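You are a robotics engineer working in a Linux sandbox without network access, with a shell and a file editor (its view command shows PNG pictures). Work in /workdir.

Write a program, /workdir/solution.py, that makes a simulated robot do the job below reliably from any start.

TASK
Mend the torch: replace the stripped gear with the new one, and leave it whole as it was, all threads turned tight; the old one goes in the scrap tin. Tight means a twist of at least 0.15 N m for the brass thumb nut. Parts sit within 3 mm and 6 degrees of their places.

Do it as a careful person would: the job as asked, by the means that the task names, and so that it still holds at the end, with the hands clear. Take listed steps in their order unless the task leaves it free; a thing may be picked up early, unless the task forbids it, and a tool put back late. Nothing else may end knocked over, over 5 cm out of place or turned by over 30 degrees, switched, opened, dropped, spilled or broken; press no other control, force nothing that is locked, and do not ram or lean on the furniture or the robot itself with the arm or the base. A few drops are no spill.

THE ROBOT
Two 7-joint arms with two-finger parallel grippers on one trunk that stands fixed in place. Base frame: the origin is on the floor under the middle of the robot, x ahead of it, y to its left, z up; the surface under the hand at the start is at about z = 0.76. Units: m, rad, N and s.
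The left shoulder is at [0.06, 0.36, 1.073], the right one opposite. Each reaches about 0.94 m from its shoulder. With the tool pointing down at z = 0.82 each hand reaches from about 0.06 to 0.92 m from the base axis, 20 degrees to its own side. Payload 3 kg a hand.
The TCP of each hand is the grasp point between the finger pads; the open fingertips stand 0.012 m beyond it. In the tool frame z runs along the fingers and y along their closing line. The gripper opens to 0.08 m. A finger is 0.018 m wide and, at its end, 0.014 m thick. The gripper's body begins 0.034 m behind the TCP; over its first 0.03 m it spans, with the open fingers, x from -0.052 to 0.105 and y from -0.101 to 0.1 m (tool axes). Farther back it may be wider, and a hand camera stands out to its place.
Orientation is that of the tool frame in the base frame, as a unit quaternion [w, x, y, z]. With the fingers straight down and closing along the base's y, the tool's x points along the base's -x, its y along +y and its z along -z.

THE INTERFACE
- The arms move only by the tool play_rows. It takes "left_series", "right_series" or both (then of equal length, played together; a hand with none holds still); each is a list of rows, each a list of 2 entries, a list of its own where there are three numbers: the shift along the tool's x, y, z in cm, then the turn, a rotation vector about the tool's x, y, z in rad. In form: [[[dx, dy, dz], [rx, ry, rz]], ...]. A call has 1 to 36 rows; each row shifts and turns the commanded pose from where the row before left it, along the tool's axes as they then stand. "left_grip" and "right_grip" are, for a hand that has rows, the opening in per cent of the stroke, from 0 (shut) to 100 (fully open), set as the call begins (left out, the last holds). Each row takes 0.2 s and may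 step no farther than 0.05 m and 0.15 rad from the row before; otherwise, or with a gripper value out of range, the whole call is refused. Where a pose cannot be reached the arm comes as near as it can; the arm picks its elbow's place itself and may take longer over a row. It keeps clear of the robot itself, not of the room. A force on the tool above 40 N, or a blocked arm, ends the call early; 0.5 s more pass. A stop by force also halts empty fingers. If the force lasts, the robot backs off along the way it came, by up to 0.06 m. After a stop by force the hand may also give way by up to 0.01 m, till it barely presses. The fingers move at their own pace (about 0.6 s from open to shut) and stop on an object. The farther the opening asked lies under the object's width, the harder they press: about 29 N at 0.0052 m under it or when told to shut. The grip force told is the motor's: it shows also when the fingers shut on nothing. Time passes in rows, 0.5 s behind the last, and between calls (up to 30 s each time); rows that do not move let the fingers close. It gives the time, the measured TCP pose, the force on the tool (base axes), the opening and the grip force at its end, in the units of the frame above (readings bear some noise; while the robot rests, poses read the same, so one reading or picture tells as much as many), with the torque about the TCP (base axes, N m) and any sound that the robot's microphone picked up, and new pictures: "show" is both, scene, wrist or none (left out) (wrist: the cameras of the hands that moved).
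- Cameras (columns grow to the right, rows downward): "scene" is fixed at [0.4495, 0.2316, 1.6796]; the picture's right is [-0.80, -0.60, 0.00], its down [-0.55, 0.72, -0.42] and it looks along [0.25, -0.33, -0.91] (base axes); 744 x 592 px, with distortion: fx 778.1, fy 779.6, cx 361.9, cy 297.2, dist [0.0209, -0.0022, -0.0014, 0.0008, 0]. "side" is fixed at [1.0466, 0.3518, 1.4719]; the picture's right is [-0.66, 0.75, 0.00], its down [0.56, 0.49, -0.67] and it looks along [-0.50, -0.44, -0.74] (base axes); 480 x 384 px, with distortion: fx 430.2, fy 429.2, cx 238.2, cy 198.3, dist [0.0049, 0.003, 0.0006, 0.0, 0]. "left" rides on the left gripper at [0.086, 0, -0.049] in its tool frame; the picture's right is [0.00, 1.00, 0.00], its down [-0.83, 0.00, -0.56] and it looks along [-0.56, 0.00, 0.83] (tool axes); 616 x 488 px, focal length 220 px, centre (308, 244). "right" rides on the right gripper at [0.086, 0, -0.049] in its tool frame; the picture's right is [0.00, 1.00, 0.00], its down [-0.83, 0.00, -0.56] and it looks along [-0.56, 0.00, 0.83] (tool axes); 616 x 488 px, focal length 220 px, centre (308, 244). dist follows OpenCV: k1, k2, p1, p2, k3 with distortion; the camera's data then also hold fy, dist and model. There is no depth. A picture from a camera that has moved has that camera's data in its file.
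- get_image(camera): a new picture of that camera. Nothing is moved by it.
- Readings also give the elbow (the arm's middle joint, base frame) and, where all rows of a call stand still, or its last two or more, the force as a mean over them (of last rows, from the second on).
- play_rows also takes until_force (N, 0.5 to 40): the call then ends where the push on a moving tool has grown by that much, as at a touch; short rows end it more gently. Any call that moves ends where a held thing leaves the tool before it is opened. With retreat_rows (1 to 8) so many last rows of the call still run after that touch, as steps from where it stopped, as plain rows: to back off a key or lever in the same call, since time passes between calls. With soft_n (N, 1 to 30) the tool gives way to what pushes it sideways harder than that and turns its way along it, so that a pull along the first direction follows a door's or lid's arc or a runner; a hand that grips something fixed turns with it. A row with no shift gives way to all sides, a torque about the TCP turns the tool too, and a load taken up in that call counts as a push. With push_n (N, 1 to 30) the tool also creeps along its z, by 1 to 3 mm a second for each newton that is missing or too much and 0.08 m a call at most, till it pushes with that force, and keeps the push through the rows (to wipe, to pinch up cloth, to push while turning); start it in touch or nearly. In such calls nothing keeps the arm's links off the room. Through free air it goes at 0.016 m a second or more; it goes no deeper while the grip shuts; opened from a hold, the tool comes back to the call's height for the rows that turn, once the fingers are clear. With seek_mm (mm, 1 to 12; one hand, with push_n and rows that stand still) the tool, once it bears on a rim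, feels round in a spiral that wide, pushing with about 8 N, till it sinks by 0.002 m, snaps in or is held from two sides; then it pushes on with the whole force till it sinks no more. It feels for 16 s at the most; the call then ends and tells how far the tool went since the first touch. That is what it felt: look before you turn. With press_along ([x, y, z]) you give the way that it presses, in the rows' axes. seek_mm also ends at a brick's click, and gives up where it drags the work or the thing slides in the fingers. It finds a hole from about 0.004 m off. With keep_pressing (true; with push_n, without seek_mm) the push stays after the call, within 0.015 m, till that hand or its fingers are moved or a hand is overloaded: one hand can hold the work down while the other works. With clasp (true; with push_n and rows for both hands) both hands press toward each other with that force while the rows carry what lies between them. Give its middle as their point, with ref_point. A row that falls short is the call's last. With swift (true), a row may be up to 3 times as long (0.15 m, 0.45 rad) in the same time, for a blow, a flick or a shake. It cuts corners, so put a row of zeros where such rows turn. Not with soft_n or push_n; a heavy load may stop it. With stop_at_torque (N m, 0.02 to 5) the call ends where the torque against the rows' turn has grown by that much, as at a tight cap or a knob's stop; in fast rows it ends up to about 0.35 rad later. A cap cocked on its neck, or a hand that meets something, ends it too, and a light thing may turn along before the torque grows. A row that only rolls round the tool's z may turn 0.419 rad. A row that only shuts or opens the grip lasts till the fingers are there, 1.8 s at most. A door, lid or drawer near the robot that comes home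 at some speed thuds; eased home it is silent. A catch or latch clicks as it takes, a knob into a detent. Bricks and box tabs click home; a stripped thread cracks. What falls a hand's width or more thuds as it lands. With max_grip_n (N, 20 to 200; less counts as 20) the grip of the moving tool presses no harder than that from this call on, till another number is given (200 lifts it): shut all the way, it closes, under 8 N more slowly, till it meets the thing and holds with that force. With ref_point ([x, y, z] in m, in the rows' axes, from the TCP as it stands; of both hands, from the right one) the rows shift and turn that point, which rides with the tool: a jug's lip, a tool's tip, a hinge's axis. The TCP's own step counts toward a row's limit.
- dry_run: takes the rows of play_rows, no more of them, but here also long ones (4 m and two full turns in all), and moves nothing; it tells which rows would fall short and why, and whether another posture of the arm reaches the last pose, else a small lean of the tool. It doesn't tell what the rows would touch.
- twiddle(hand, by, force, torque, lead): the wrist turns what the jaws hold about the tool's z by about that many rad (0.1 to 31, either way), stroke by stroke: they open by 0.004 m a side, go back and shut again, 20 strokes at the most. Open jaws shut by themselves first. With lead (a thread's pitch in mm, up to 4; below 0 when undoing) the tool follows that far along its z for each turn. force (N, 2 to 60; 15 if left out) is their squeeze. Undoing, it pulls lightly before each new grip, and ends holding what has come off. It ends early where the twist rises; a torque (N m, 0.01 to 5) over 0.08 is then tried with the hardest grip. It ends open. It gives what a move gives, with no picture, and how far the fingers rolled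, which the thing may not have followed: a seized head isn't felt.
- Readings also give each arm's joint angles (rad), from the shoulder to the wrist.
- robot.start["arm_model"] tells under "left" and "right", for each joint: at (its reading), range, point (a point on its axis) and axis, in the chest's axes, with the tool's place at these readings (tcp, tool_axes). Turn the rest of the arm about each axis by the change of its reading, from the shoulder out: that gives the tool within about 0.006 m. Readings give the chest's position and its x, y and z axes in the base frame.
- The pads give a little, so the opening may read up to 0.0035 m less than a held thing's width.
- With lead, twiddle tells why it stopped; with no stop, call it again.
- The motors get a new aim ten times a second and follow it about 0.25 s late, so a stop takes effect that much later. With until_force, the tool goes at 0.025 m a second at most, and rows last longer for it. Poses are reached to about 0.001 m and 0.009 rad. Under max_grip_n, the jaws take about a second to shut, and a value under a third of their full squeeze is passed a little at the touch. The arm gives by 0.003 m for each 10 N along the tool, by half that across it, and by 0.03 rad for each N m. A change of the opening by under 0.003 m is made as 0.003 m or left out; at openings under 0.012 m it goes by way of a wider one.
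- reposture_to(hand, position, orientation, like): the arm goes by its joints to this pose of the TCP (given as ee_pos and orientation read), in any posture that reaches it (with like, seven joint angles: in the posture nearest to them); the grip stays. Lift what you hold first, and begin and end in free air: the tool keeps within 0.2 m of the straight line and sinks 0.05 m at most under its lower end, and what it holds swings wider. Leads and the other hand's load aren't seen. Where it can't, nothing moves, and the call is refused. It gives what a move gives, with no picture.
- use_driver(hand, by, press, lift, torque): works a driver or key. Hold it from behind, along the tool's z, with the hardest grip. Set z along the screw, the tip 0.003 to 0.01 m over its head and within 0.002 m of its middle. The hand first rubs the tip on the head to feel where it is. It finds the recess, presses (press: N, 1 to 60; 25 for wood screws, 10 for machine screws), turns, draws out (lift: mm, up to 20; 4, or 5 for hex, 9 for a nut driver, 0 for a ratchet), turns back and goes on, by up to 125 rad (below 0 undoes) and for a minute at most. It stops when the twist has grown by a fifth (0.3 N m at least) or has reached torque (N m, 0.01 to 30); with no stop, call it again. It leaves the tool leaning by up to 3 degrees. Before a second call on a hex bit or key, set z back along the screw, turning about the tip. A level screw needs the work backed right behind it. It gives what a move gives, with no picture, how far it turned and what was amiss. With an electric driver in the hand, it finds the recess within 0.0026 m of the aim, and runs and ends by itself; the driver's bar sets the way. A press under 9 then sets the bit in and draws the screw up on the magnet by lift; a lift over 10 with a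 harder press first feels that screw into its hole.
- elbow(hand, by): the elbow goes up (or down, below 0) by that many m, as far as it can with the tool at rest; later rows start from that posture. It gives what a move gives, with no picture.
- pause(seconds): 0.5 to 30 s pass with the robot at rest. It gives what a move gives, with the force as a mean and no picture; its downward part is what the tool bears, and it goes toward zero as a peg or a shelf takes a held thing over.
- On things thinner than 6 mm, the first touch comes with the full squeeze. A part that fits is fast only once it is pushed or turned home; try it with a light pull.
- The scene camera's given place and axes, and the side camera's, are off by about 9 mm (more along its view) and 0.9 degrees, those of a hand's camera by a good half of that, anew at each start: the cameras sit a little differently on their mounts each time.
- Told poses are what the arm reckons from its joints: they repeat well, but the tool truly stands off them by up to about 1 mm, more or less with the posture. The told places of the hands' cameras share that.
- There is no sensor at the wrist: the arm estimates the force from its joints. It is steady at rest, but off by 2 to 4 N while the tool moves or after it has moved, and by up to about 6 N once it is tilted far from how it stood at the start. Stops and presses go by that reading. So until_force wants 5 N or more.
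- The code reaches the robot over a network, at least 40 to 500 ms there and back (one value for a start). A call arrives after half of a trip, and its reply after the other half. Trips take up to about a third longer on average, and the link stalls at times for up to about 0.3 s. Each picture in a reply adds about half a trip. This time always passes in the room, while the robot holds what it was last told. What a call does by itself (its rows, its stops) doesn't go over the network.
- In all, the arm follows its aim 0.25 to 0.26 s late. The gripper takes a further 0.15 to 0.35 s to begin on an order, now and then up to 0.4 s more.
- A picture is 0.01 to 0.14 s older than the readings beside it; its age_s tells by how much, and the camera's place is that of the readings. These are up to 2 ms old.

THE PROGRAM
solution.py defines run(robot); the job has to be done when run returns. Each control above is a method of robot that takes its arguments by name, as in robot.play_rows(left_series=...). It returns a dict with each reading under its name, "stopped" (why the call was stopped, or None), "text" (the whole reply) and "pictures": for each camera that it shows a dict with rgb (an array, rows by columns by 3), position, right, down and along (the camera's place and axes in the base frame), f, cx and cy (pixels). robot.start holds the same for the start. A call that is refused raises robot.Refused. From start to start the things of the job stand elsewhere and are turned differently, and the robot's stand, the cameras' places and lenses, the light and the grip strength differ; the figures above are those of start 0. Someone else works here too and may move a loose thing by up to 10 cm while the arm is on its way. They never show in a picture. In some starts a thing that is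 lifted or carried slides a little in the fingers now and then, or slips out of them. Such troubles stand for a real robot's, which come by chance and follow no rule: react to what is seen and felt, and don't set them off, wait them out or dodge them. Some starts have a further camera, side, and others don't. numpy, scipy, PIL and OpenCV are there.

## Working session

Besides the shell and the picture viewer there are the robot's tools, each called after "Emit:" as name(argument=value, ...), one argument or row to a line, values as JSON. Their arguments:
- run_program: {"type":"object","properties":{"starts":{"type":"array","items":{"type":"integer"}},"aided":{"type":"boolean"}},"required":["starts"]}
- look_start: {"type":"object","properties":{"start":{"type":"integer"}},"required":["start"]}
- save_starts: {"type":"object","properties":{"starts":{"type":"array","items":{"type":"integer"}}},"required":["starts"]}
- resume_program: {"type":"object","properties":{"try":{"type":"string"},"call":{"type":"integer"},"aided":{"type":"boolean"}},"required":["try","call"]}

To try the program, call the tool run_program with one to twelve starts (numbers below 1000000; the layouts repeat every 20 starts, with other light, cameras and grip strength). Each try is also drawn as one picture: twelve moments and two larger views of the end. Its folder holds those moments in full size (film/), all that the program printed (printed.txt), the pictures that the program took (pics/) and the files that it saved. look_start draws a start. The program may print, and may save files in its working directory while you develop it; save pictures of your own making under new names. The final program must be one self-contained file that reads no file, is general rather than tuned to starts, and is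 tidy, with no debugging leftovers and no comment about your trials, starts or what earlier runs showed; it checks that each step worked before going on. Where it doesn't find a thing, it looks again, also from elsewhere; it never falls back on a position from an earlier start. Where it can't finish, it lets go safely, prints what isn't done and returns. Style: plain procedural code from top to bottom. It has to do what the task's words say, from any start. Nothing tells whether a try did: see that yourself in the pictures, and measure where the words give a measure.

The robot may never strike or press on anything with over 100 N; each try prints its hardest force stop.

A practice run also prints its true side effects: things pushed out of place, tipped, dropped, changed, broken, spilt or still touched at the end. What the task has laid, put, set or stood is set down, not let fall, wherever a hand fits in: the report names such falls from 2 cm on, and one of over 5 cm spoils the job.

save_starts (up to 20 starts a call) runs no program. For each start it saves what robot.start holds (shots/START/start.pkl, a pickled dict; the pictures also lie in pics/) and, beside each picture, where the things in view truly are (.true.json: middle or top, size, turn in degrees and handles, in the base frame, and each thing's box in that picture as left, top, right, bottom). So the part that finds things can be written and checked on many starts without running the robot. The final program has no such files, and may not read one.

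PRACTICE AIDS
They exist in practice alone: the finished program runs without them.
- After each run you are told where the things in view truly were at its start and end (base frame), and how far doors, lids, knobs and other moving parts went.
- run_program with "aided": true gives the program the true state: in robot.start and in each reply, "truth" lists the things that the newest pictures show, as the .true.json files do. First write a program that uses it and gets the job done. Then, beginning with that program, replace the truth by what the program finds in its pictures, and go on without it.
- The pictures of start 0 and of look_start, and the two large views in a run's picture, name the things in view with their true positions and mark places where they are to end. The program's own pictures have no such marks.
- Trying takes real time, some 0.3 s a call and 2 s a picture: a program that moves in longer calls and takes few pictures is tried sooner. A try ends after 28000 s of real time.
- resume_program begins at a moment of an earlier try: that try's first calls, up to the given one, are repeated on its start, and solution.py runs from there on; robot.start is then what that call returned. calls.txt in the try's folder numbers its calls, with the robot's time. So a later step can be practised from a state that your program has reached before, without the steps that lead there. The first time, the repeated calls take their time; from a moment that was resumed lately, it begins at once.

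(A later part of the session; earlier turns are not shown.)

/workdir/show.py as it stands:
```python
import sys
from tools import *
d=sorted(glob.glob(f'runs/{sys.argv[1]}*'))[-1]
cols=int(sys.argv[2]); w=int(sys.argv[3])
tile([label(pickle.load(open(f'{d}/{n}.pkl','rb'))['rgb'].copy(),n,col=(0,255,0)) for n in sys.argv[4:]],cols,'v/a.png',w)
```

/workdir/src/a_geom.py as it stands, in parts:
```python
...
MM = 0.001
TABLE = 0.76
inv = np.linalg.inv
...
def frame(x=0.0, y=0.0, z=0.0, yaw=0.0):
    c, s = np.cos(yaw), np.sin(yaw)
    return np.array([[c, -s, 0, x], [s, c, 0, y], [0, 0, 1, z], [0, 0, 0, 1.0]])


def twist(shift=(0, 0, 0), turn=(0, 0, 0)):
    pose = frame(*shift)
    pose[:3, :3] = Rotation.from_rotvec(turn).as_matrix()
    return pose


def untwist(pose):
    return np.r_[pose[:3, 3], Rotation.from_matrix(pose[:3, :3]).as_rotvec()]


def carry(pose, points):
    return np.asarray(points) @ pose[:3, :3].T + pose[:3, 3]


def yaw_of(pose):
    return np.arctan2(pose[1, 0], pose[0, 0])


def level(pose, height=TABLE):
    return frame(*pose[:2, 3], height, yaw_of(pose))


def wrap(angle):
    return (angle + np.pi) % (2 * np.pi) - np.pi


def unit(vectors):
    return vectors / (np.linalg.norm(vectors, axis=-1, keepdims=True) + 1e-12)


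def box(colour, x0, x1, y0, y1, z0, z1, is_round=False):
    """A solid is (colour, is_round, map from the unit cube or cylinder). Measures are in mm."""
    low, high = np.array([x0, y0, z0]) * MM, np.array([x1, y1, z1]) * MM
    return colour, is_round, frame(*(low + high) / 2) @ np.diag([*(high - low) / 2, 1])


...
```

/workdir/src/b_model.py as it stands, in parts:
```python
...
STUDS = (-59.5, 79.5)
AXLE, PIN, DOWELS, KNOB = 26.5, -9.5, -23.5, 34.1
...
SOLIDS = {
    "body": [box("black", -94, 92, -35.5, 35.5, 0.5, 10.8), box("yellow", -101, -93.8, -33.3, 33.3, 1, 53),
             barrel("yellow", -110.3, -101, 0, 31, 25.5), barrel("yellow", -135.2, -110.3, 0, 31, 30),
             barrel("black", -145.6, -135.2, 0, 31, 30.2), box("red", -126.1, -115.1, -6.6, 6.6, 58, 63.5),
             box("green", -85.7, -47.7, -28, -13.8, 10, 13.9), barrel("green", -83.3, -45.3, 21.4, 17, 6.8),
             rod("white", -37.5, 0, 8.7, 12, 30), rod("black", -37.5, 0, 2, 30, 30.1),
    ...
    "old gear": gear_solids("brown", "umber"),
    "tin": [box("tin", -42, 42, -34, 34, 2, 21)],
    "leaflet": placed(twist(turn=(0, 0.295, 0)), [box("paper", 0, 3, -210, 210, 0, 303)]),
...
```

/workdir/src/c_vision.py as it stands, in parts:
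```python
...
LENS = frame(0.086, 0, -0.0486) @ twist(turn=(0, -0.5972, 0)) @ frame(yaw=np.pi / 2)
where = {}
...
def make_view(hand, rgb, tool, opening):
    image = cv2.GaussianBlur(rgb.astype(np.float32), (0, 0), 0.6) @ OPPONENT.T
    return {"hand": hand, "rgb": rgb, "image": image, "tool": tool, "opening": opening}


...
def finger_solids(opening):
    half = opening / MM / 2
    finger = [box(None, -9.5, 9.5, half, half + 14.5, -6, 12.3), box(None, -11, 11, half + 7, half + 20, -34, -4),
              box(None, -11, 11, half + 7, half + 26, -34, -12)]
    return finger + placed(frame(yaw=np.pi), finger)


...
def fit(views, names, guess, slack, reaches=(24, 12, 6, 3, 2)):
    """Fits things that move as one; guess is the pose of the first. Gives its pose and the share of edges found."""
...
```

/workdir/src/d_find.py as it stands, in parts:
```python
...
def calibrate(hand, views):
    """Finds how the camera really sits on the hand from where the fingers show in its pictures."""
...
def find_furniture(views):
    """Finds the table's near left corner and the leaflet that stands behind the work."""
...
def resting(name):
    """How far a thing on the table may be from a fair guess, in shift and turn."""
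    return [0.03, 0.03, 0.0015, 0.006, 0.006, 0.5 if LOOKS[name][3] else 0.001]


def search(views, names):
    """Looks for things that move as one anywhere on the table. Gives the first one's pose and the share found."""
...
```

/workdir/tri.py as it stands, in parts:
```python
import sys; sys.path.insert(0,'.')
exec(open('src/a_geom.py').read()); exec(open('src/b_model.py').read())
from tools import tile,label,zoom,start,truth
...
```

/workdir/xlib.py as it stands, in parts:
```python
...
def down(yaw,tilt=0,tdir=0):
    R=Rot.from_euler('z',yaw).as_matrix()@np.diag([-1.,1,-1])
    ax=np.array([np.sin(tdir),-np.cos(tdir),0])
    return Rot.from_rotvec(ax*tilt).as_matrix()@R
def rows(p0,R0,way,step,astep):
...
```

```bash
cd /workdir; for r in 004 005 006; do echo == $r; sed -n '/^def run/,$p' runs/${r}_start14/solution.py | cut -c1-260; done; cut -c1-250 runs/004_start14/printed.txt | head -40
```

```text
== 004
def run(robot):
    init(robot); h='left'
    c=S['truth']['torch cover'][0]; T=frame(c['centre'],c['yaw']); a=np.radians(c['yaw'])
    print(T(0.0265,0,.90))
    go(h,T(0.0265,0,.90),down(a+np.pi),grip=.04)
    for k in range(3): note(robot.play_rows(left_series=[Z]),'zero',h)
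    go(h,T(0.0265,0,.841),down(a+np.pi),step=.01)
    grip(h,0,max_grip_n=40)
    go(h,T(0.0265,0,.841),down(a+np.pi/2),astep=.08); look(h,'a0')
    grip(h,.04); up(h,.04)
    go(h,T(-.06,0,.88),down(a+np.pi/2)); look(h,'a1','nut')
    go(h,T(-.06,0,.826),down(a+np.pi/2),step=.01); look(h,'a2','nut')
    tw(h,by=-3,force=40,lead=-1); look(h,'a3')
    tw(h,by=-20,force=20,lead=-1); look(h,'a4')
    print(S['r']['text'])
== 005
def run(robot):
    init(robot); h='left'
    for k in range(6):
        r=tw(h,by=-20,force=20,lead=-.8); look(h,f'a{k}','nut','body')
        if r['left_grasp_force']>3: break
    up(h,.03); look(h,'b0','nut','body')
== 006
def run(robot):
    init(robot); h='left'
    up(h,.03); go(h,[.70,.45,.89],down(0)); go(h,[.70,.45,.785]); go(h,[.70,.45,.765],step=.004,until_force=6)
    grip(h,.04); up(h,.12)
    go(h,[.76,.2,.9]); T,a=cov(h)
    go(h,T(.08,0,.88),down(a+np.pi/2)); go(h,T(.08,0,.826),step=.01)
    for k in range(6):
        r=tw(h,by=-30,force=30,lead=-1); look(h,f'a{k}','nut','body')
        if r['left_grasp_force']>3: break
    up(h,.06); go(h,[.70,.40,.89],down(0)); go(h,[.70,.40,.785]); go(h,[.70,.40,.765],step=.004,until_force=6)
    grip(h,.03); up(h,.12); look(h,'b0','nut','body')
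    go(h,[.76,.25,.9]); T,a=cov(h)
    go(h,T(-.004,0,.88),down(a)); look(h,'b1','cover')
    go(h,T(-.004,0,.826),step=.01,until_force=8); grip(h,0,max_grip_n=40); look(h,'b2','cover')
    for k in range(4):
        up(h,.015,step=.003); look(h,f'c{k}'); pic('side',f's{k}')
    up(h,.04); look('scene','d0'); pic('side','d1')
[0.7745 0.2115 0.9   ]
[3.3] go left p=[0.7746 0.211  0.9013] yaw=89.2 z=[0.0028 0.0028] F=[-1.4, 0.6, -0.1] T=[-0.23, 0.0, -0.19] w=0.04 g=0.0 stop=None []
[4.1] zero left p=[0.7744 0.2112 0.9008] yaw=89.0 z=[0.0029 0.0028] F=[-0.1, 1.6, 0.4] T=[-0.3, 0.09, -0.17] w=0.04 g=0.0 stop=None []
[4.9] zero left p=[0.7744 0.2112 0.9009] yaw=89.0 z=[0.0029 0.0028] F=[0.0, 1.5, 0.4] T=[-0.29, 0.09, -0.18] w=0.04 g=0.1 stop=None []
[5.8] zero left p=[0.7744 0.2112 0.9008] yaw=89.0 z=[0.0029 0.0028] F=[-0.1, 1.5, 0.4] T=[-0.3, 0.09, -0.17] w=0.04 g=0.0 stop=None []
[7.6] go left p=[0.7748 0.2108 0.8406] yaw=88.9 z=[-0.0043 -0.0014] F=[0.1, 0.6, 0.5] T=[-0.01, 0.14, 0.11] w=0.04 g=0.1 stop=None []
[9.2] grip left p=[0.7749 0.2107 0.8407] yaw=88.9 z=[-0.0029 -0.0028] F=[0.2, 1.0, 0.4] T=[-0.04, 0.16, 0.14] w=0.0192 g=40.3 stop=None []
[13.9] go left p=[0.775  0.2117 0.8407] yaw=-0.8 z=[ 0.002 -0.004] F=[-2.0, 1.3, -0.7] T=[-0.03, -0.09, 0.01] w=0.0192 g=39.9 stop=None []
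     torch body [0.777, 0.265, 0.792] [0.239, 0.072, 0.064] yaw -90.0 tilt 0 [0.76, 0.824]
     new gear [0.813, 0.1, 0.769] [0.036, 0.036, 0.018] yaw -51.0 tilt 0 [0.76, 0.778]
     torch cover [0.777, 0.238, 0.798] [0.185, 0.072, 0.052] yaw -90.0 tilt 0 [0.772, 0.824]
     brass thumb nut [0.777, 0.298, 0.818] [0.025, 0.024, 0.014] yaw -90.0 tilt 0 [0.811, 0.825]
     brass thumb nut [0.777, 0.159, 0.818] [0.025, 0.024, 0.014] yaw -90.0 tilt 0 [0.811, 0.825]
     torch crank [0.761, 0.211, 0.842] [0.051, 0.02, 0.032] yaw 179.0 tilt 0 [0.826, 0.858]
[15.3] grip left p=[0.7748 0.2115 0.8408] yaw=-0.9 z=[ 0.004 -0.002] F=[-0.7, -0.1, -0.8] T=[-0.05, -0.04, 0.03] w=0.0402 g=0.1 stop=None []
[16.4] go left p=[0.7747 0.2111 0.8807] yaw=-0.8 z=[ 0.002 -0.002] F=[-0.7, -0.4, 0.2] T=[0.0, -0.04, -0.12] w=0.0402 g=0.1 stop=None []
[17.6] go left p=[0.7767 0.2974 0.8803] yaw=-0.9 z=[ 0.004 -0.004] F=[-1.2, -0.2, 0.7] T=[-0.04, -0.17, -0.14] w=0.0402 g=0.1 stop=None []
     brass thumb nut [0.777, 0.298, 0.818] [0.025, 0.024, 0.014] yaw -90.0 tilt 0 [0.811, 0.825]
     brass thumb nut [0.777, 0.159, 0.818] [0.025, 0.024, 0.014] yaw -90.0 tilt 0 [0.811, 0.825]
[19.7] go left p=[0.7761 0.2989 0.8261] yaw=-0.9 z=[-0.0059  0.008 ] F=[-1.1, 0.5, 0.3] T=[0.01, 0.02, 0.01] w=0.0402 g=0.0 stop=None []
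     brass thumb nut [0.777, 0.298, 0.818] [0.025, 0.024, 0.014] yaw -90.0 tilt 0 [0.811, 0.825]
     brass thumb nut [0.777, 0.159, 0.818] [0.025, 0.024, 0.014] yaw -90.0 tilt 0 [0.811, 0.825]
[42.6] twiddle left p=[0.7758 0.2988 0.8264] yaw=50.9 z=[-0.007   0.0055] F=[-2.8, 0.7, 0.7] T=[-0.23, -0.21, 0.08] w=0.0383 g=0.0 stop=None ['fingers rolled: -3.002', 'strokes: 3']
     torch body [0.776, 0.265, 0.792] [0.239, 0.072, 0.064] yaw -89.0 tilt 0 [0.76, 0.824]
     new gear [0.813, 0.1, 0.769] [0.036, 0.036, 0.018] yaw -51.0 tilt 0 [0.76, 0.778]
     big black gear [0.777, 0.212, 0.808] [0.054, 0.054, 0.056] yaw -179.0 tilt 0 [0.78, 0.836]
     torch cover [0.776, 0.238, 0.798] [0.185, 0.072, 0.052] yaw -89.0 tilt 0 [0.772, 0.824]
     brass thumb nut [0.775, 0.297, 0.818] [0.025, 0.024, 0.014] yaw 83.0 tilt 0 [0.811, 0.825]
     brass thumb nut [0.778, 0.158, 0.818] [0.025, 0.024, 0.014] yaw -89.0 tilt 0 [0.811, 0.825]
     torch crank [0.762, 0.211, 0.842] [0.051, 0.02, 0.032] yaw -179.0 tilt 0 [0.826, 0.858]
[105.8] twiddle left p=[0.7738 0.2988 0.8279] yaw=111.4 z=[-0.0089 -0.006 ] F=[-0.8, 1.7, -0.2] T=[0.03, -0.05, -0.18] w=0.0375 g=0.0 stop=None ['fingers rolled: -13.614', 'strokes: 5']
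     torch body [0.776, 0.265, 0.792] [0.239, 0.072, 0.064] yaw -87.0 tilt 0 [0.76, 0.824]
     new gear [0.813, 0.1, 0.769] [0.036, 0.036, 0.018] yaw -51.0 tilt 0 [0.76, 0.778]
     torch cover [0.777, 0.238, 0.798] [0.185, 0.072, 0.052] yaw -87.0 tilt 0 [0.772, 0.824]
     brass thumb nut [0.774, 0.298, 0.82] [0.025, 0.024, 0.014] yaw 147.0 tilt 0 [0.813, 0.827]
     brass thumb nut [0.781, 0.159, 0.818] [0.025, 0.024, 0.014] yaw -87.0 tilt 0 [0.811, 0.825]
     torch crank [0.763, 0.211, 0.842] [0.051, 0.02, 0.032] yaw -177.0 tilt 0 [0.826, 0.858]
clock: 105.8
left_ee_pos: [0.7738, 0.2988, 0.8279]
left_orientation: [0.005, 0.826, -0.563, -0.002]
```

```bash
cd /workdir; ls runs/010_start14 | tr '\n' ' '; cat t2.py; sed -n '/^def run/,$p' runs/010_start14/solution.py | cut -c1-240
```

```text
calls.txt film film.png g0.pkl g1.pkl g1b.pkl g2.pkl g3.pkl g5.pkl h0.pkl h1.pkl h2.pkl h3.pkl h5.pkl i0.pkl i1.pkl i1s.pkl i2.pkl pics printed.txt solution.py from dev import *
from bun import VC,leaf
import dev
np.set_printoptions(precision=1)
ms=pickle.load(open('Ls2.pkl','rb'))[1]; ims=[]
for s in (2,5,8,13,17,19):
    t=truth(s); run=f'009_start{s}'; where.clear(); t0=time.time()
    vl=[VC(run,n) for n in ('sl0','sl1','t0')]; vr=[VC(run,n,'right') for n in ('sr0','sr1','sr2')]
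    print(s,'cal %.2f %.2f'%(calibrate('left',vl),calibrate('right',vr)),untwist(mount['left']@inv(mount_from(ms[s,'left'])))*1000,'%.1f'%(time.time()-t0))
    vs=vl[:2]+vr[:2]; find_furniture(vs)
    lf=[o for v in vl for o in v['truth'] if o['name']=='leaflet'][0]
    print('  table',untwist(where['table'])*1000,'leaf',untwist(inv(leaf(lf))@where.get('leaflet',frame()))*1000,'%.1f'%(time.time()-t0))
    N=['body','cover','crank','head nut','tail nut']; where.update({'body':frame(),'cover':frame(0,0,.012),'crank':frame(.0265,0,.012),'head nut':frame(-.0595,0,.051),'tail nut':frame(.0795,0,.051)})
    for names,k in ((N,'torch cover'),(['tin'],'scrap tin'),(['new gear'],'new gear')):
        P,q=search(vs,names); print('  ',k,untwist(inv(tpose(t[k],.76))@P)*1000,'%.2f %.1f'%(q,time.time()-t0))
        for n in names[1:]: where[n]=P@where[n]
        where[names[0]]=P
    for nm in ('old gear','head nut','bridge','cover'):
        w=dict(where); where['x']=where.pop('cover'); where['y']=where.pop('head nut'); SOLIDS['x']=SOLIDS['cover']; SOLIDS['y']=NUT
        print('   false',nm,'%.2f'%search(vs,[nm])[1],end=''); where.clear(); where.update(w)
    print()
def run(robot):
    init(robot); h='left'; a=np.radians(-83); ex=np.array([np.cos(a),np.sin(a),0]); ey=np.array([-ex[1],ex[0],0])
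    import builtins; pr=builtins.print
    def q(*A,**k):
        builtins.print=lambda *a,**k:None
        r=go(h,*A,**k); builtins.print=pr; return r
    q([.78,.3,.88],down(0)); q([.80,.53,.88]); q([.8004,.5301,.80]); q([.8004,.5301,.782],step=.004); grip(h,0,max_grip_n=20)
    q([.80,.53,.88]); G=np.array([.7763,.2469,.794]); q(G+[0,0,.08],down(a)); q(G+[0,0,.03],step=.01)
    for k,off in enumerate([.003*ey,.002*ey,.001*ey,0*ey]):
        q(G+off+[0,0,.02],step=.005); go(h,G+off+[0,0,-.004],step=.003,until_force=6,tag=f'gear{k}'); look(h,f'g{k}','stripped','body')
        if k==1:
            grip(h,.025); look(h,'g1b','stripped','body'); grip(h,0)
    grip(h,.025); up(h,.08); look(h,'g5','stripped','body')
    q([.78,.3,.88],down(0),grip=.032); q([.80,.46,.88]); q([.7994,.4605,.80]); q([.7994,.4605,.783],step=.004); grip(h,0)
    q([.80,.46,.88]); B=np.array([.7737,.2622,.813]); q(B+[0,0,.06],down(a+np.pi/2)); q(B+[0,0,.03],step=.01)
    for k,off in enumerate([.003*ey,.002*ex,.002*ey,0*ey]):
        q(B+off+[0,0,.02],step=.005); go(h,B+off+[0,0,-.004],step=.003,until_force=6,tag=f'br{k}'); look(h,f'h{k}','bridge','body')
    grip(h,.032); up(h,.08); look(h,'h5','bridge','body')
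    q([.76,.2,.9],down(-np.pi/2)); q([.72,.05,.9]); q([.7202,.0499,.83]); q([.7202,.0499,.8143],step=.004); grip(h,0,max_grip_n=40)
    q([.72,.05,.93]); C=np.array([.7752,.2447,.826]); q(C+[0,0,.1],down(a)); q(C+[0,0,.06],step=.01); look(h,'i0','cover','body','crank','black')
    go(h,C+[0,0,-.004],step=.003,until_force=6,tag='cover'); look(h,'i1','cover','body','crank','black'); pic('side','i1s')
    grip(h,.03); up(h,.06); look(h,'i2','cover','body','crank','black')
```

```bash
cd /workdir; python3 show.py 010 3 616 g1 g3 g5 h3 i0 i1
```

```text
(no output)
```

View /workdir/v/a.png

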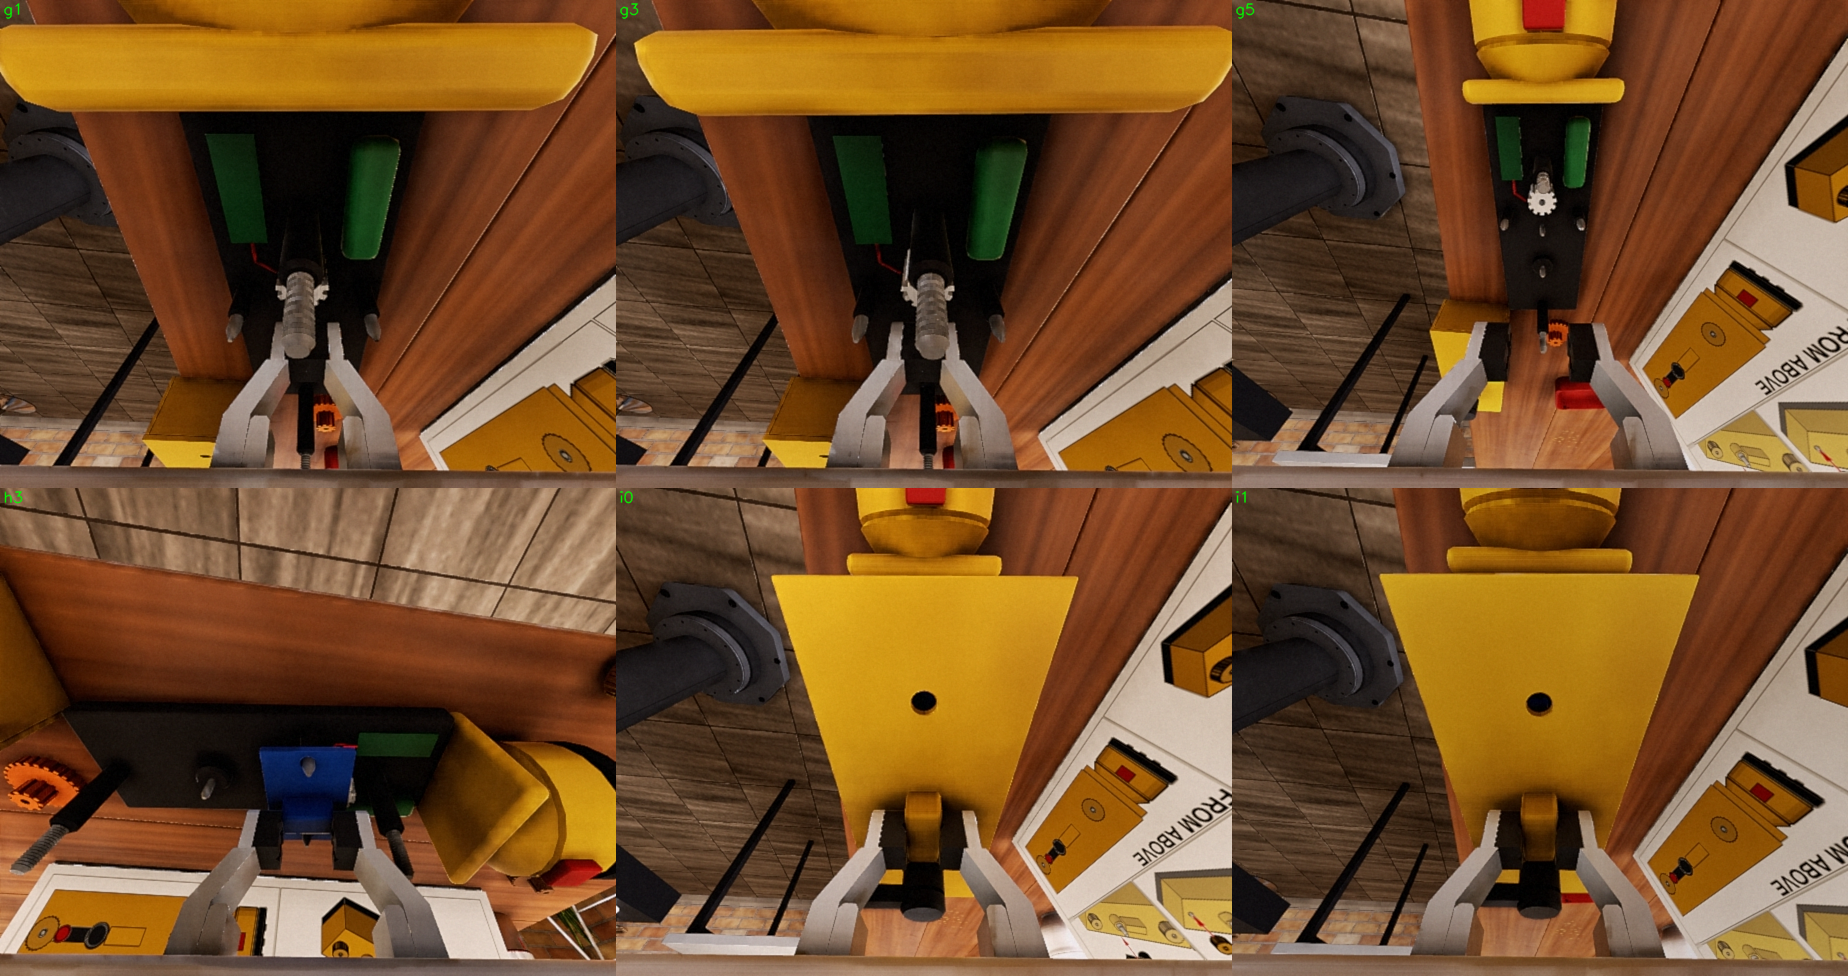

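```bash
cd /workdir; cp src/e_move.py old_e_move.py
cat > src/e_plan.py <<'E'


# ---------------------------------------------------------------- room and reach

DOWN = np.diag([-1.0, 1, -1, 1])
SIDE = {"left": 1, "right": -1}
AMPLE, SCANT = 0.015, 0.003
SHAPES = {name: np.array([solid[2] for solid in solids]) for name, solids in SOLIDS.items()}
HAND = np.array([solid[2] for solid in finger_solids(0.032) + [
    box(None, -52, 35, -102, 102, -130, -34), box(None, 30, 106, -30, 30, -110, -34),
    box(None, -58, 58, -58, 58, -330, -130)]])

# Where each part sits in the torch.
SEATS = {"body": frame(), "old gear": frame(PIN * MM, 0, 0.012), "new gear": frame(PIN * MM, 0, 0.012),
         "bridge": frame(DOWELS * MM, 0, 0.031), "cover": frame(0, 0, 0.012), "crank": frame(AXLE * MM, 0, 0.012),
         "head nut": frame(STUDS[0] * MM, 0, 0.051), "tail nut": frame(STUDS[1] * MM, 0, 0.051)}
NUTS = ("head nut", "tail nut")
ROUND = NUTS + ("old gear", "new gear")

# How each part is gripped, in mm: the TCP's x and z in the part, the opening to come with, the opening once shut.
GRIPS = {"head nut": (0, 17.5, 32, 23.5), "tail nut": (0, 17.5, 32, 23.5), "old gear": (0, 22, 24, 12.3),
         "new gear": (0, 22, 24, 12.3), "bridge": (0, 19.5, 22, 9.5), "cover": (-4, 54.5, 28, 13.5),
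         "crank": (0, 69, 32, 19.2)}
LEANS = (0, 0.3, -0.3, -0.5, -0.7)
TURNS = np.arange(24) * np.pi / 12
SWING = 1.65

torch = [name for name in SEATS if name != "new gear"]


def group(name):
    """The things that move as one with the named thing, the leading one first."""
    return list(torch) if name in torch else ["cover", "crank"] if name == "cover" else [name]


def relocate(names, pose):
    change = pose @ inv(where[names[0]])
    for name in names:
        where[name] = change @ where[name]


def bulk(names):
    return np.concatenate([where[name] @ SHAPES[name] for name in names])


def obstacles(ignored=()):
    names = [name for name in where if name not in (*ignored, "table")]
    return bulk(names) if names else frame(z=-10)[None]


def gap(ones, others):
    """A lower bound on the distance between two sets of boxes; below 0 where they may overlap."""
    def apart(ones, others):
        half = np.linalg.norm(ones[:, :3, :3], axis=1)
        local = abs(inv(ones)[:, None, :3] @ others[None])
        return ((local[..., 3] - 1 - local[..., :3].sum(3)) * half[:, None]).max(2)

    return np.maximum(apart(ones, others), apart(others, ones).T).min()


def shoulder(hand):
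    return np.array([0.06, 0.36 * SIDE[hand], 1.073])


def middle_heading(hand, pose):
    x, y, _ = pose[:3, 3] - shoulder(hand)
    return np.arctan2(y, x) - 0.8 * SIDE[hand]


def heading(hand, pose):
    """The hand's yaw, counted on from the middle of its wrist's range."""
    middle = middle_heading(hand, pose)
    return middle + wrap(yaw_of(pose @ DOWN) - middle)


def spare_reach(hand, pose):
    wrist, axis = carry(pose, [0, 0, -0.2104]) - shoulder(hand), pose[:3, 2]
    wrist -= 0.088 * unit(wrist - (wrist @ axis) * axis)
    return min(0.718 - np.linalg.norm(wrist), 0.1 * (2.85 - abs(heading(hand, pose) - middle_heading(hand, pose))))


def room(hand, pose, blocks):
    """How far a pose of the hand is from touching something or from being out of reach."""
    spare = spare_reach(hand, pose)
    return spare if spare < 0 else min(spare, gap(pose @ HAND, blocks))


def grip_on(name, pose, turn=0.0, lean=0.0):
    """The hand's pose for gripping a part that stands at pose."""
    x, z = np.array(GRIPS[name][:2]) * MM
    tips = frame(*carry(pose, [x, 0, z - 0.012 + 0.006 * abs(lean)]), yaw_of(pose) + turn)
    return tips @ twist(turn=(0, -lean, 0)) @ frame(z=0.012) @ DOWN


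def best_grip(hand, name, pose, lean=0.0, either_way=False):
    """The room that the best grip on a part at pose leaves, and the hand's turn against the part for it."""
    blocks = obstacles(group(name))
    turns = TURNS if name in ROUND else TURNS[::12] if either_way else TURNS[:1]

    def merit(turn):
        grip = grip_on(name, pose, turn, lean)
        return min(room(hand, grip, blocks), AMPLE + 0.005) - 0.0005 * abs(heading(hand, grip) + 0.8 * SIDE[hand]), turn

    return max(map(merit, turns))


def on_table(shapes):
    """How far the boxes stay from the table's front edge and left end, and before the line of the leaflet's foot."""
    local = inv(where["table"]) @ shapes
    low, high = (local[:, :2, 3] + side * abs(local[:, :2, :3]).sum(2) for side in (-1, 1))
    depth = (inv(where["table"]) @ where["leaflet"])[0, 3] if "leaflet" in where else 0.25
    return min(low[:, 0].min(), -high[:, 1].max(), depth + 0.01 - high[:, 0].max())


def work_poses(body):
    """Poses that the left hand has to take at a torch that lies at body."""
    poses = [grip_on(name, body @ SEATS[name]) for name in ("new gear", "bridge", "cover")]
    poses += [grip_on("crank", body @ SEATS["crank"], turn) for turn in np.linspace(0, SWING, 5)]
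    return poses + [grip_on(nut, body @ SEATS[nut], yaw - yaw_of(body)) for nut in NUTS for yaw in (-1.1, 0, 1.1)]


def best_torch_place():
    """The nearest place for the torch that gives the left hand room and reach for the work."""
    blocks, shapes = obstacles(torch + ["new gear"]), bulk(["body"])

    def merit(shift):
        moved = frame(*shift) @ shapes
        rooms = np.minimum([room("left", pose, blocks) for pose in work_poses(frame(*shift) @ where["body"])], AMPLE)
        worst = min(rooms[:8].min(), rooms[9::3].min(), gap(moved, blocks), on_table(moved))
        return worst + 0.3 * rooms.mean() - 0.05 * np.hypot(*shift) - 0.002 * shift.any()

    shifts = [np.array(cell) * 0.007 - 0.042 for cell in np.ndindex(13, 13)]
    return frame(*max((shift.round(4) for shift in shifts if np.hypot(*shift) < 0.046), key=merit)) @ where["body"]


def free_spot(hand, name, near, turn=0.0, lean=0.0, kept_free=()):
    """A place on the table where a hand with this grip can set a part down and the left hand take it upright.
    Gives the room there and the part's pose."""
    blocks = obstacles(group(name))
    taken = np.concatenate([blocks, *kept_free])
    shapes = inv(where[name]) @ bulk(group(name) if name not in torch else [name])
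    spots = [carry(where["table"], [x, y, 0]) for x in np.arange(0.03, 0.28, 0.015) for y in np.arange(-0.03, -0.9, -0.02)]

    def cost(spot):
        return np.linalg.norm(spot[:2] - near[:2, 3]) + 2 * max(np.linalg.norm((spot - shoulder("left"))[:2]) - 0.7, 0)

    best = -1, None
    for spot in sorted(spots, key=cost):
        for yaw in sorted(wrap(TURNS[::2]), key=lambda yaw: abs(wrap(yaw - yaw_of(where[name])))):
            pose = frame(*spot, yaw)
            grip = grip_on(name, pose, turn, lean)
            spare = min(spare_reach(hand, grip), on_table(pose @ shapes) - 0.005, AMPLE)
            if spare > best[0]:
                spare = min(spare, gap(pose @ shapes, taken) - 0.012, room(hand, grip, blocks))
            if spare > best[0] and (hand, turn, lean) != ("left", 0, 0):
                spare = min(spare, best_grip("left", name, pose)[0])
            best = max(best, (spare, pose), key=lambda option: option[0])
            if best[0] >= AMPLE:
                return best
    return best
E
cat > src/f_move.py <<'E'


# ---------------------------------------------------------------- moving and looking

STILL = [[0, 0, 0], [0, 0, 0]]
RESTS = {hand: frame(0.45, 0.45 * side, 1.03) @ DOWN for hand, side in SIDE.items()}

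state = {}
tool = {}
held = {"left": {}, "right": {}}
lens_offsets = {"left": [], "right": []}


class Stuck(Exception):
    pass


def set_tool(hand, pose):
    tool[hand] = pose
    where.update({name: pose @ offset for name, offset in held[hand].items()})


def note(reply):
    state["reply"] = reply
    for hand in SIDE:
        w, x, y, z = reply[hand + "_orientation"]
        set_tool(hand, twist(reply[hand + "_ee_pos"], Rotation.from_quat([x, y, z, w]).as_rotvec()))


def width(hand):
    return state["reply"][hand + "_grip_width"]


def play(hand, rows, opening=None, **options):
    """Plays rows for one hand and tells why they were stopped, or None."""
    if opening is not None:
        options[hand + "_grip"] = opening / 0.08 * 100
    for first in range(0, len(rows), 36):
        note(state["robot"].play_rows(**{hand + "_series": rows[first:first + 36]}, **options))
        if state["reply"]["stopped"]:
            break
    return state["reply"]["stopped"]


def set_fingers(hand, opening, **options):
    play(hand, [STILL], opening, **options)


def look(hand):
    play(hand, [STILL], show="wrist")
    picture = state["reply"]["pictures"][hand]
    axes = np.transpose([picture[axis] for axis in ("right", "down", "along")])
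    camera = twist(picture["position"], Rotation.from_matrix(axes).as_rotvec())
    lens_offsets[hand].append(untwist(inv(tool[hand] @ LENS) @ camera))
    set_tool(hand, camera @ inv(LENS @ twist(*np.mean(lens_offsets[hand], axis=0).reshape(2, 3))))
    return make_view(hand, picture["rgb"], tool[hand], width(hand))


def raised(pose, height):
    return frame(z=height) @ pose


def between(hand, start, end, step):
    """Poses along the straight way from start to end, without start, turning within the wrist's range."""
    start, end = (np.r_[pose[:3, 3], heading(hand, pose), untwist(inv(level(pose @ DOWN)) @ pose @ DOWN)[3:]]
                  for pose in (start, end))
    count = int(max(np.linalg.norm((end - start)[:3]) / step, np.linalg.norm((end - start)[3:]) / 0.13)) + 1
    return [frame(*way[:4]) @ twist(turn=way[4:]) @ DOWN for way in np.linspace(start, end, count + 1)[1:]]


def route(hand, targets, step):
    poses = [tool[hand]]
    for target in targets:
        poses += between(hand, poses[-1], target, step)
    return poses


def move(hand, *targets, step=0.02, **options):
    poses = route(hand, targets, step)
    changes = [untwist(inv(one) @ other) for one, other in zip(poses, poses[1:])]
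    return play(hand, [[list(change[:3] * 100), list(change[3:])] for change in changes], **options)


def feel(hand, target, force=7):
    """Moves slowly, and only until the hand touches something."""
    return move(hand, target, step=0.004, until_force=force)


def roll(hand, angle, rate=0.4, **options):
    """Turns the hand about its own axis, counterclockwise as seen from above."""
    count = int(abs(angle) / rate) + 1
    return play(hand, [[[0, 0, 0], [0, 0, -angle / count]]] * count, **options)


def travel(hand, target, **options):
    """Goes up, over and down to target, as low as leaves the hand and its load clear. The other hand makes way."""
    other = "right" if hand == "left" else "left"
    if target is not RESTS[hand] and np.linalg.norm((tool[other] - RESTS[other])[:3, 3]) > 0.03:
        travel(other, RESTS[other])
    blocks = obstacles(held[hand])
    moving = np.concatenate([HAND] + [offset @ SHAPES[name] for name, offset in held[hand].items()])
    best = -np.inf, None
    for rise, back in sorted(((rise, back) for rise in np.arange(0, 0.2, 0.012) for back in (0, 0.04, 0.08)), key=sum):
        top = max(tool[hand][2, 3], target[2, 3]) + rise
        first, last = (raised(pose, top - pose[2, 3]) for pose in (tool[hand], target))
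        way = between(hand, first, last, 0.02)
        middle = frame(-back) @ way[(len(way) - 1) // 2]
        cruise = between(hand, first, middle, 0.02) + between(hand, middle, last, 0.02)
        clearance = min(gap(pose @ moving, blocks) for pose in cruise) - 0.02 * (rise + back)
        best = max(best, (clearance, [first, middle, last, target]), key=lambda option: option[0])
        if clearance > 0.008:
            break
    return move(hand, *best[1], step=0.02 if held[hand] else 0.03, **options)
E
rm src/e_move.py
```

```text
(no output)
```

```bash
cd /workdir; python3 - <<'E'
import re
p='src/b_model.py'; s=open(p).read()
s=s.replace('''    "tin": [box("tin", -42, 42, -34, 34, 2, 21)],''','''    "tin": [box("tin", -42, 42, -34, 34, 1, 2), *[box("tin", x - 1, x + 1, -34, 34, 2, 21) for x in (-41, 41)],
            *[box("tin", -42, 42, y - 1, y + 1, 2, 21) for y in (-33, 33)]],''')
open(p,'w').write(s)
p='src/e_plan.py'; s=open(p).read()
s=s.replace('''def best_grip(hand, name, pose, lean=0.0, either_way=False):
    """The room that the best grip on a part at pose leaves, and the hand's turn against the part for it."""
    blocks = obstacles(group(name))
    turns = TURNS if name in ROUND else TURNS[::12] if either_way else TURNS[:1]
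''','''def best_grip(hand, name, pose, lean=0.0, either_way=False, ignored=()):
    """The room that the best grip on a loose part at pose leaves, and the hand's turn against the part for it."""
    blocks = obstacles([*group(name), *ignored])
    turns = TURNS if name in ROUND else TURNS[::12] if either_way else TURNS[:1]
''')
s=s.replace('''    shapes = inv(where[name]) @ bulk(group(name) if name not in torch else [name])
''','''    shapes = inv(where[name]) @ bulk(group(name) if name not in torch else [name])
''')
open(p,'w').write(s)
E
cat > src/g_handle.py <<'E'


# ---------------------------------------------------------------- finding, taking and setting down

HOVER = 0.05
SURE = 0.6


def overlook(hand, y, ahead=0.0, **options):
    """A picture from high over the table's front edge."""
    edge = carry(where["table"], [0, y - where["table"][1, 3], 0])[0] if "table" in where else 0.5
    travel(hand, frame(edge + ahead, y, 1.0) @ DOWN, **options)
    return look(hand)


def survey():
    """Calibrates the hands' cameras and finds the table, the leaflet, the torch, the tin and the new gear."""
    where.update({name: frame(z=-10) @ SEATS[name] for name in torch})
    find_furniture([overlook("left", 0.3)])
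    for ahead, aside in ((0.01, 0), (0.05, 0.06), (-0.04, -0.06)):
        views, calibrated = [], True
        for hand, ys in (("right", (-0.3, -0.16, -0.02)), ("left", (0.06, 0.22, 0.38))):
            views += [overlook(hand, y + aside, ahead, opening=opening) for y, opening in zip(ys, (0.075, 0.05, 0.03))]
            calibrated &= calibrate(hand, views[-3:]) > 0.75
        find_furniture(views)
        missing = ["body", "tin", "new gear"]
        for name in list(missing) if "table" in where else []:
            pose, share = search(views, group(name))
            if share > SURE:
                where.setdefault(name, pose)
                relocate(group(name), pose)
                missing.remove(name)
        if calibrated and not missing and "leaflet" in where:
            return
    if missing or not calibrated:
        raise Stuck("not seen: " + ", ".join(missing or ["the fingers"]))


def find(hand, name):
    """Sees where a thing on the table now is, from elsewhere if need be. Tells whether it was where it was thought."""
    names = group(name)
    before = where[names[0]]
    views = [look(hand)]
    pose, share = fit(views, names, level(before), resting(names[0]))
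    stayed = share > SURE and np.linalg.norm((pose - before)[:2, 3]) < 0.012
    if share <= SURE:
        pose, share = search(views, names)
    for aside, ahead in ((0, 0.03), (0.1, 0), (-0.1, 0), (0, 0.07)):
        if share <= SURE:
            views.append(overlook(hand, before[1, 3] + aside, ahead))
            pose, share = search(views[-1:], names)
    if share <= SURE:
        raise Stuck(f"the {names[0]} is nowhere to be seen")
    if name == "bridge" and name not in torch and abs(wrap(yaw_of(pose) - yaw_of(before))) > np.pi / 2:
        pose = pose @ frame(yaw=np.pi)
    relocate(names, pose)
    return stayed


def shut_on(hand, name):
    """Shuts the fingers and tells whether they have stopped on the part."""
    set_fingers(hand, 0, max_grip_n=20 if name in ("old gear", "new gear") else 50)
    return abs(width(hand) - GRIPS[name][3] * MM) < 0.0025


def release(hand, name):
    set_fingers(hand, GRIPS[name][2] * MM)
    held[hand] = {}
    move(hand, raised(tool[hand], HOVER), step=0.012)


def grasp(hand, name, turn=0.0, lean=0.0):
    """Comes over a part, looks at it once more and grips it. Tells whether that worked."""
    travel(hand, raised(grip_on(name, where[name], turn, lean), HOVER), opening=GRIPS[name][2] * MM)
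    if not find(hand, name):
        return False
    grip = grip_on(name, where[name], turn, lean)
    move(hand, raised(grip, 0.03), step=0.008)
    feel(hand, grip)
    if np.linalg.norm((tool[hand] - grip)[:3, 3]) < 0.003 and shut_on(hand, name):
        return True
    release(hand, name)
    return False


def hold(hand, names):
    held[hand] = {name: inv(tool[hand]) @ where[name] for name in names}


def still_held(hand, view):
    """Sees how the load sits in the fingers. If it has slipped out, finds it again and tells False."""
    names = list(held[hand])
    name = names[0]
    if view["opening"] < 0.6 * GRIPS[name][3] * MM:
        held[hand] = {}
        relocate(names, level(where[name]))
        set_fingers(hand, GRIPS[name][2] * MM)
        find(hand, name)
        return False
    slack = [0.002, 0.001, 0.002, 0.01, 0.05, 0.001 if name in ROUND else 0.02]
    pose, share = fit([view], [name], where[name], slack, (12, 6, 3, 2))
    if share > SURE:
        relocate(names, pose)
        hold(hand, names)
    return True


def lift(hand, name):
    """Lifts the gripped part straight off the table or out of the torch. Tells whether it has come along."""
    names = ["cover", "crank"] if name == "cover" else [name]
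    height = STATIONS[name][0][0] * MM if name in torch else 0.02
    torch[:] = [part for part in torch if part not in names]
    hold(hand, names)
    move(hand, raised(tool[hand], height), step=0.005)
    return still_held(hand, look(hand))


def set_down(hand, name, goal):
    """Carries the load to goal and sets it down. Tells whether it stayed in the fingers till then."""
    travel(hand, raised(goal @ inv(held[hand][name]), 0.03))
    if not still_held(hand, look(hand)):
        return False
    feel(hand, raised(goal @ inv(held[hand][name]), -0.002))
    release(hand, name)
    return True


def park(name, near, kept_free=()):
    spare, spot = free_spot("left", name, near, kept_free=kept_free)
    if spare < -0.005:
        raise Stuck(f"there is no room on the table for the {name}")
    set_down("left", name, spot)


def ways_to_grip(name):
    """Ways to grip a loose part as (room, turn, hand, lean), the plainest first."""
    ways = [(*best_grip(hand, name, where[name], lean, True), hand, lean) for hand in SIDE for lean in LEANS]
    return sorted(ways, key=lambda way: 0.005 * abs(way[3]) + 0.001 * (way[2] == "right") - min(way[0], 0.008))


def bring_near(name, kept_free=()):
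    """Moves a loose part, with either hand, to where the left hand can take it upright."""
    for spare, turn, hand, lean in ways_to_grip(name):
        if spare > 0:
            spare, spot = free_spot(hand, name, where[name], turn, lean, kept_free)
            if spare > SCANT:
                return grasp(hand, name, turn, lean) and lift(hand, name) and set_down(hand, name, spot)
    raise Stuck(f"the {name} lies where no hand can get at it")


def pick(name):
    """Takes a part into the left hand, upright and the way round in which it goes into the torch."""
    for _ in range(6):
        spare, turn = (AMPLE, 0) if name in torch else best_grip("left", name, where[name])
        where[name] = where[name] @ frame(yaw=turn)
        if spare < SCANT:
            bring_near(name)
        elif grasp("left", name) and lift("left", name):
            return
    raise Stuck(f"the {name} could not be picked up")
E
cat > src/h_steps.py <<'E'


# ---------------------------------------------------------------- work at the torch

# Stops on a part's way in, in mm: height over its seat, and shift toward the tail that keeps it off the head's flange.
STATIONS = {"old gear": [(60, 0)], "new gear": [(60, 0), (20, 0)], "bridge": [(42, 0), (14, 0)],
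            "cover": [(65, 2.5), (34, 2.5), (20, 0)], "head nut": [(30, 0), (11, 0)], "tail nut": [(30, 0), (11, 0)]}
THREAD, PITCH = 0.0062, 0.001
TIGHT = 0.25


def follow_torch(view):
    """Follows small shifts of the torch while the hand works at it."""
    pose, share = fit([view], torch, where["body"], [0.003, 0.003, 0.001, 0.004, 0.004, 0.03], (12, 6, 3, 2))
    if share > SURE:
        relocate(torch, pose)


def seen_in_torch(name, view, turn=0.1):
    """Where a part is seen against its seat, as shift and turn, or None."""
    slack = [0.003, 0.003, 0.003, 0.05, 0.05, 0.001 if name in ROUND else turn]
    pose, share = fit([view], [name], where[name], slack, (12, 6, 3, 2))
    return untwist(inv(where["body"] @ SEATS[name]) @ pose) if share > SURE else None


def slide_torch(goal):
    """Slides the whole torch over the table by its head nut."""
    for _ in range(4):
        if np.linalg.norm((goal - where["body"])[:2, 3]) < 0.006:
            return
        if grasp("left", "head nut", -yaw_of(where["head nut"])):
            move("left", frame(*(goal - where["body"])[:2, 3]) @ tool["left"], step=0.004)
            relocate(torch, frame(*(goal - where["body"])[:2, 3]) @ where["body"])
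            release("left", "head nut")
            find("left", "body")


def make_room():
    """Brings the new gear and the torch to where the left hand can work. Gives the shift that takes the torch back."""
    goal = best_torch_place()
    shift = (goal - where["body"])[:3, 3]
    future = frame(*shift) @ bulk(torch)
    for _ in range(4):
        in_the_way = shift.any() and gap(bulk(["new gear"]), future) < 0.03
        if not in_the_way and best_grip("left", "new gear", where["new gear"])[0] > 0.008:
            break
        bring_near("new gear", [future])
    slide_torch(goal)
    return frame(*-shift)


def swing_crank(goal):
    """Turns the crank by its hub until it stands at the angle goal against the torch."""
    for _ in range(5):
        angle = wrap(yaw_of(where["crank"]) - yaw_of(where["body"]))
        if abs(angle - goal) < (0.2 if goal else 0.04):
            return
        if grasp("left", "crank"):
            roll("left", goal - angle, 0.08)
            where["crank"] = where["crank"] @ frame(yaw=goal - angle)
            release("left", "crank")
            view = look("left")
            follow_torch(view)
            seen = seen_in_torch("crank", view, 0.5)
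            if seen is not None:
                where["crank"] = where["body"] @ SEATS["crank"] @ frame(yaw=seen[5])
    raise Stuck("the crank would not turn")


def stroke_limits(nut):
    """The least and greatest heading between which the left hand can turn freely over a nut."""
    seat, blocks = where["body"] @ SEATS[nut], obstacles(torch + [nut])
    yaws = middle_heading("left", seat) + np.arange(-2.3, 2.31, 0.1)
    rooms = np.array([room("left", grip_on(nut, seat, yaw - yaw_of(seat)), blocks) for yaw in yaws])
    changes = np.flatnonzero(np.diff(np.r_[0, rooms > SCANT, 0]))
    first, after = max(changes.reshape(-1, 2), key=lambda run: run[1] - run[0], default=(0, 0))
    if after - first < 4:
        raise Stuck(f"there is no room to turn the {nut}")
    return yaws[first], yaws[after - 1]


def nut_seat(nut, yaw, rise):
    return SEATS[nut] @ frame(z=rise, yaw=yaw - yaw_of(where["body"]))


def regrip(nut, yaw, rise):
    """Opens round a nut that stands rise over its seat, turns back to yaw, finds its middle and grips it again."""
    set_fingers("left", GRIPS[nut][2] * MM)
    roll("left", yaw - heading("left", tool["left"]))
    where[nut] = where["body"] @ nut_seat(nut, yaw, rise)
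    view = look("left")
    follow_torch(view)
    seen_in_torch(nut, view)
    move("left", grip_on(nut, where[nut]), step=0.004)
    if not shut_on("left", nut):
        raise Stuck(f"the {nut} is not between the fingers")


def turn_nut(angle, rate=0.4, **options):
    """Gives the turns made and why the stroke was stopped."""
    start = heading("left", tool["left"])
    stopped = roll("left", angle, rate, **options)
    return abs(heading("left", tool["left"]) - start) / (2 * np.pi), stopped


def comes_off(nut):
    """Lifts the gripped nut a little and sees whether the torch stays on the table."""
    grip = tool["left"]
    move("left", raised(grip, 0.005), step=0.002)
    rest = [name for name in torch if name != nut]
    pose, _ = fit([look("left")], rest, where["body"], [0.003, 0.003, 0.005, 0.03, 0.03, 0.03], (12, 6, 3, 2))
    if ((pose - where["body"]) @ SEATS[nut])[2, 3] < 0.002:
        return True
    move("left", grip, step=0.002)
    return False


def unscrew(nut):
    """Undoes a nut stroke by stroke and lifts it off. Tells whether it is in the hand."""
    for _ in range(4):
        low, high = stroke_limits(nut)
        if grasp("left", nut, low - yaw_of(where[nut])):
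            break
    else:
        raise Stuck(f"the {nut} could not be gripped")
    turns = turn_nut(min(high - low, 0.5), 0.08, push_n=10)[0]
    while turns < 12:
        turns += turn_nut(high - heading("left", tool["left"]))[0]
        if turns > THREAD / PITCH + 0.3 and comes_off(nut):
            where[nut] = where["body"] @ nut_seat(nut, high, THREAD + 0.005)
            return lift("left", nut)
        low, high = stroke_limits(nut)
        regrip(nut, low, min(turns * PITCH, THREAD))
    raise Stuck(f"the {nut} would not come off")


def insert(name, seat):
    """Lowers the held part to seat, a pose in the torch, looking on the way. Tells whether it got there."""
    def aim(height, shift=0):
        return where["body"] @ frame(shift * MM, 0, height * MM) @ seat @ inv(held["left"][name])

    for _ in range(4):
        travel("left", aim(*STATIONS[name][0]))
        if not find("left", "body"):
            continue
        for station in STATIONS[name]:
            feel("left", aim(*station))
            view = look("left")
            follow_torch(view)
            if not still_held("left", view):
                return False
        feel("left", aim(*STATIONS[name][-1]))
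        feel("left", aim(-2.5))
        if (where[name] - where["body"] @ seat)[2, 3] < 0.002:
            return True
        move("left", raised(tool["left"], (aim(*STATIONS[name][0]) - tool["left"])[2, 3]), step=0.005)
    raise Stuck(f"the {name} would not go in")


def mount_part(name):
    """Puts a part from the table into its place in the torch, and sees that it sits there."""
    for _ in range(4):
        pick(name)
        if insert(name, SEATS[name]):
            torch.extend(held["left"])
            release("left", name)
            view = look("left")
            follow_torch(view)
            seen = seen_in_torch(name, view)
            if seen is not None and np.linalg.norm(seen[:3]) < 0.0025 and np.linalg.norm(seen[3:5]) < 0.07:
                return relocate([name, "crank"] if name == "cover" else [name], where["body"] @ SEATS[name])
    raise Stuck(f"the {name} does not sit in its place")


def tighten(nut, turns):
    """Turns the gripped nut, which is about so many turns from home, until it holds against the twist twice."""
    stops = 0
    while turns > -3:
        low, high = stroke_limits(nut)
        stroke = heading("left", tool["left"]) - low
        if turns > 1.1:
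            made, stopped = turn_nut(-min(stroke, (turns - 1) * 2 * np.pi), push_n=10, stop_at_torque=TIGHT)
        else:
            made, stopped = turn_nut(-min(stroke, 1.6), 0.06, push_n=10, stop_at_torque=TIGHT)
        turns -= made
        stops = stops + 1 if stopped else 0
        if stops == 2:
            return release("left", nut)
        regrip(nut, high, max(turns, 0) * PITCH)
    raise Stuck(f"the {nut} would not come tight")


def screw_on(nut):
    for _ in range(4):
        pick(nut)
        if insert(nut, nut_seat(nut, stroke_limits(nut)[1], THREAD)):
            torch.append(nut)
            held["left"] = {}
            return tighten(nut, THREAD / PITCH)
    raise Stuck(f"the {nut} could not be put on")


def in_tin():
    x, y, _ = (inv(where["tin"]) @ where["old gear"])[:3, 3]
    return abs(x) < 0.035 and abs(y) < 0.028


def tin_goal(hand, turn, lean):
    """The room that a hand with this grip has in the tin, and the old gear's pose there."""
    middle = where["tin"][:2, 3]
    goal = frame(*middle + 0.006 * unit(shoulder(hand)[:2] - middle), TABLE + 0.002)
    spare, yaw = best_grip(hand, "old gear", goal, lean, ignored=["tin"])
    return spare, goal @ frame(yaw=yaw - turn)


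def scrap_old_gear():
    for _ in range(6):
        ways = [(min(spare, tin_goal(hand, turn, lean)[0], 0.008) - 0.005 * abs(lean), turn, hand, lean)
                for spare, turn, hand, lean in ways_to_grip("old gear")]
        spare, turn, hand, lean = max(ways, key=lambda way: way[0])
        if spare < -0.01:
            bring_near("old gear")
        elif grasp(hand, "old gear", turn, lean) and lift(hand, "old gear"):
            for _ in range(3):
                spare, goal = tin_goal(hand, turn, lean)
                if spare < -0.01:
                    goal = free_spot(hand, "old gear", where["old gear"], turn, lean)[1]
                    break
                travel(hand, raised(goal @ inv(held[hand]["old gear"]), HOVER))
                if find(hand, "tin"):
                    goal = tin_goal(hand, turn, lean)[1]
                    break
            if set_down(hand, "old gear", goal):
                find(hand, "old gear")
        if in_tin():
            return
    raise Stuck("the old gear is not in the tin")
E
cat > src/i_run.py <<'E'


# ---------------------------------------------------------------- the job

def take_nuts_off():
    cover_spot = free_spot("left", "cover", where["cover"])[1]
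    for nut in NUTS:
        if unscrew(nut):
            park(nut, where[nut], [cover_spot @ SHAPES["cover"]])


def take_out(name, near):
    pick(name)
    needed = [pose @ HAND for pose in work_poses(where["body"])[:2]]
    for part in ("new gear", "bridge"):
        if part in where and part != name and part not in torch:
            needed.append(grip_on(part, where[part], best_grip("left", part, where[part])[1]) @ HAND)
    park(name, near, needed)


def let_go():
    for hand in SIDE:
        if held[hand]:
            name = next(iter(held[hand]))
            set_down(hand, name, free_spot(hand, name, where[name])[1])
        set_fingers(hand, max(width(hand) + 0.008, 0.024))
        travel(hand, RESTS[hand])


def run(robot):
    state["robot"] = robot
    note(robot.start)
    try:
        survey()
        way_back = make_room()
        swing_crank(SWING)
        take_nuts_off()
        take_out("cover", where["body"])
        take_out("bridge", where["body"])
        take_out("old gear", where["tin"])
        mount_part("new gear")
        mount_part("bridge")
        mount_part("cover")
        screw_on("tail nut")
        screw_on("head nut")
        swing_crank(0)
        scrap_old_gear()
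        slide_torch(way_back @ where["body"])
        print("Done.")
    except (Stuck, robot.Refused) as trouble:
        print("Not done:", trouble)
    let_go()
E
cat src/*.py > /tmp/s.py; python3 -c "
import ast;ast.parse(open('/tmp/s.py').read())"; wc -l /tmp/s.py
```

```text
1145 /tmp/s.py
```

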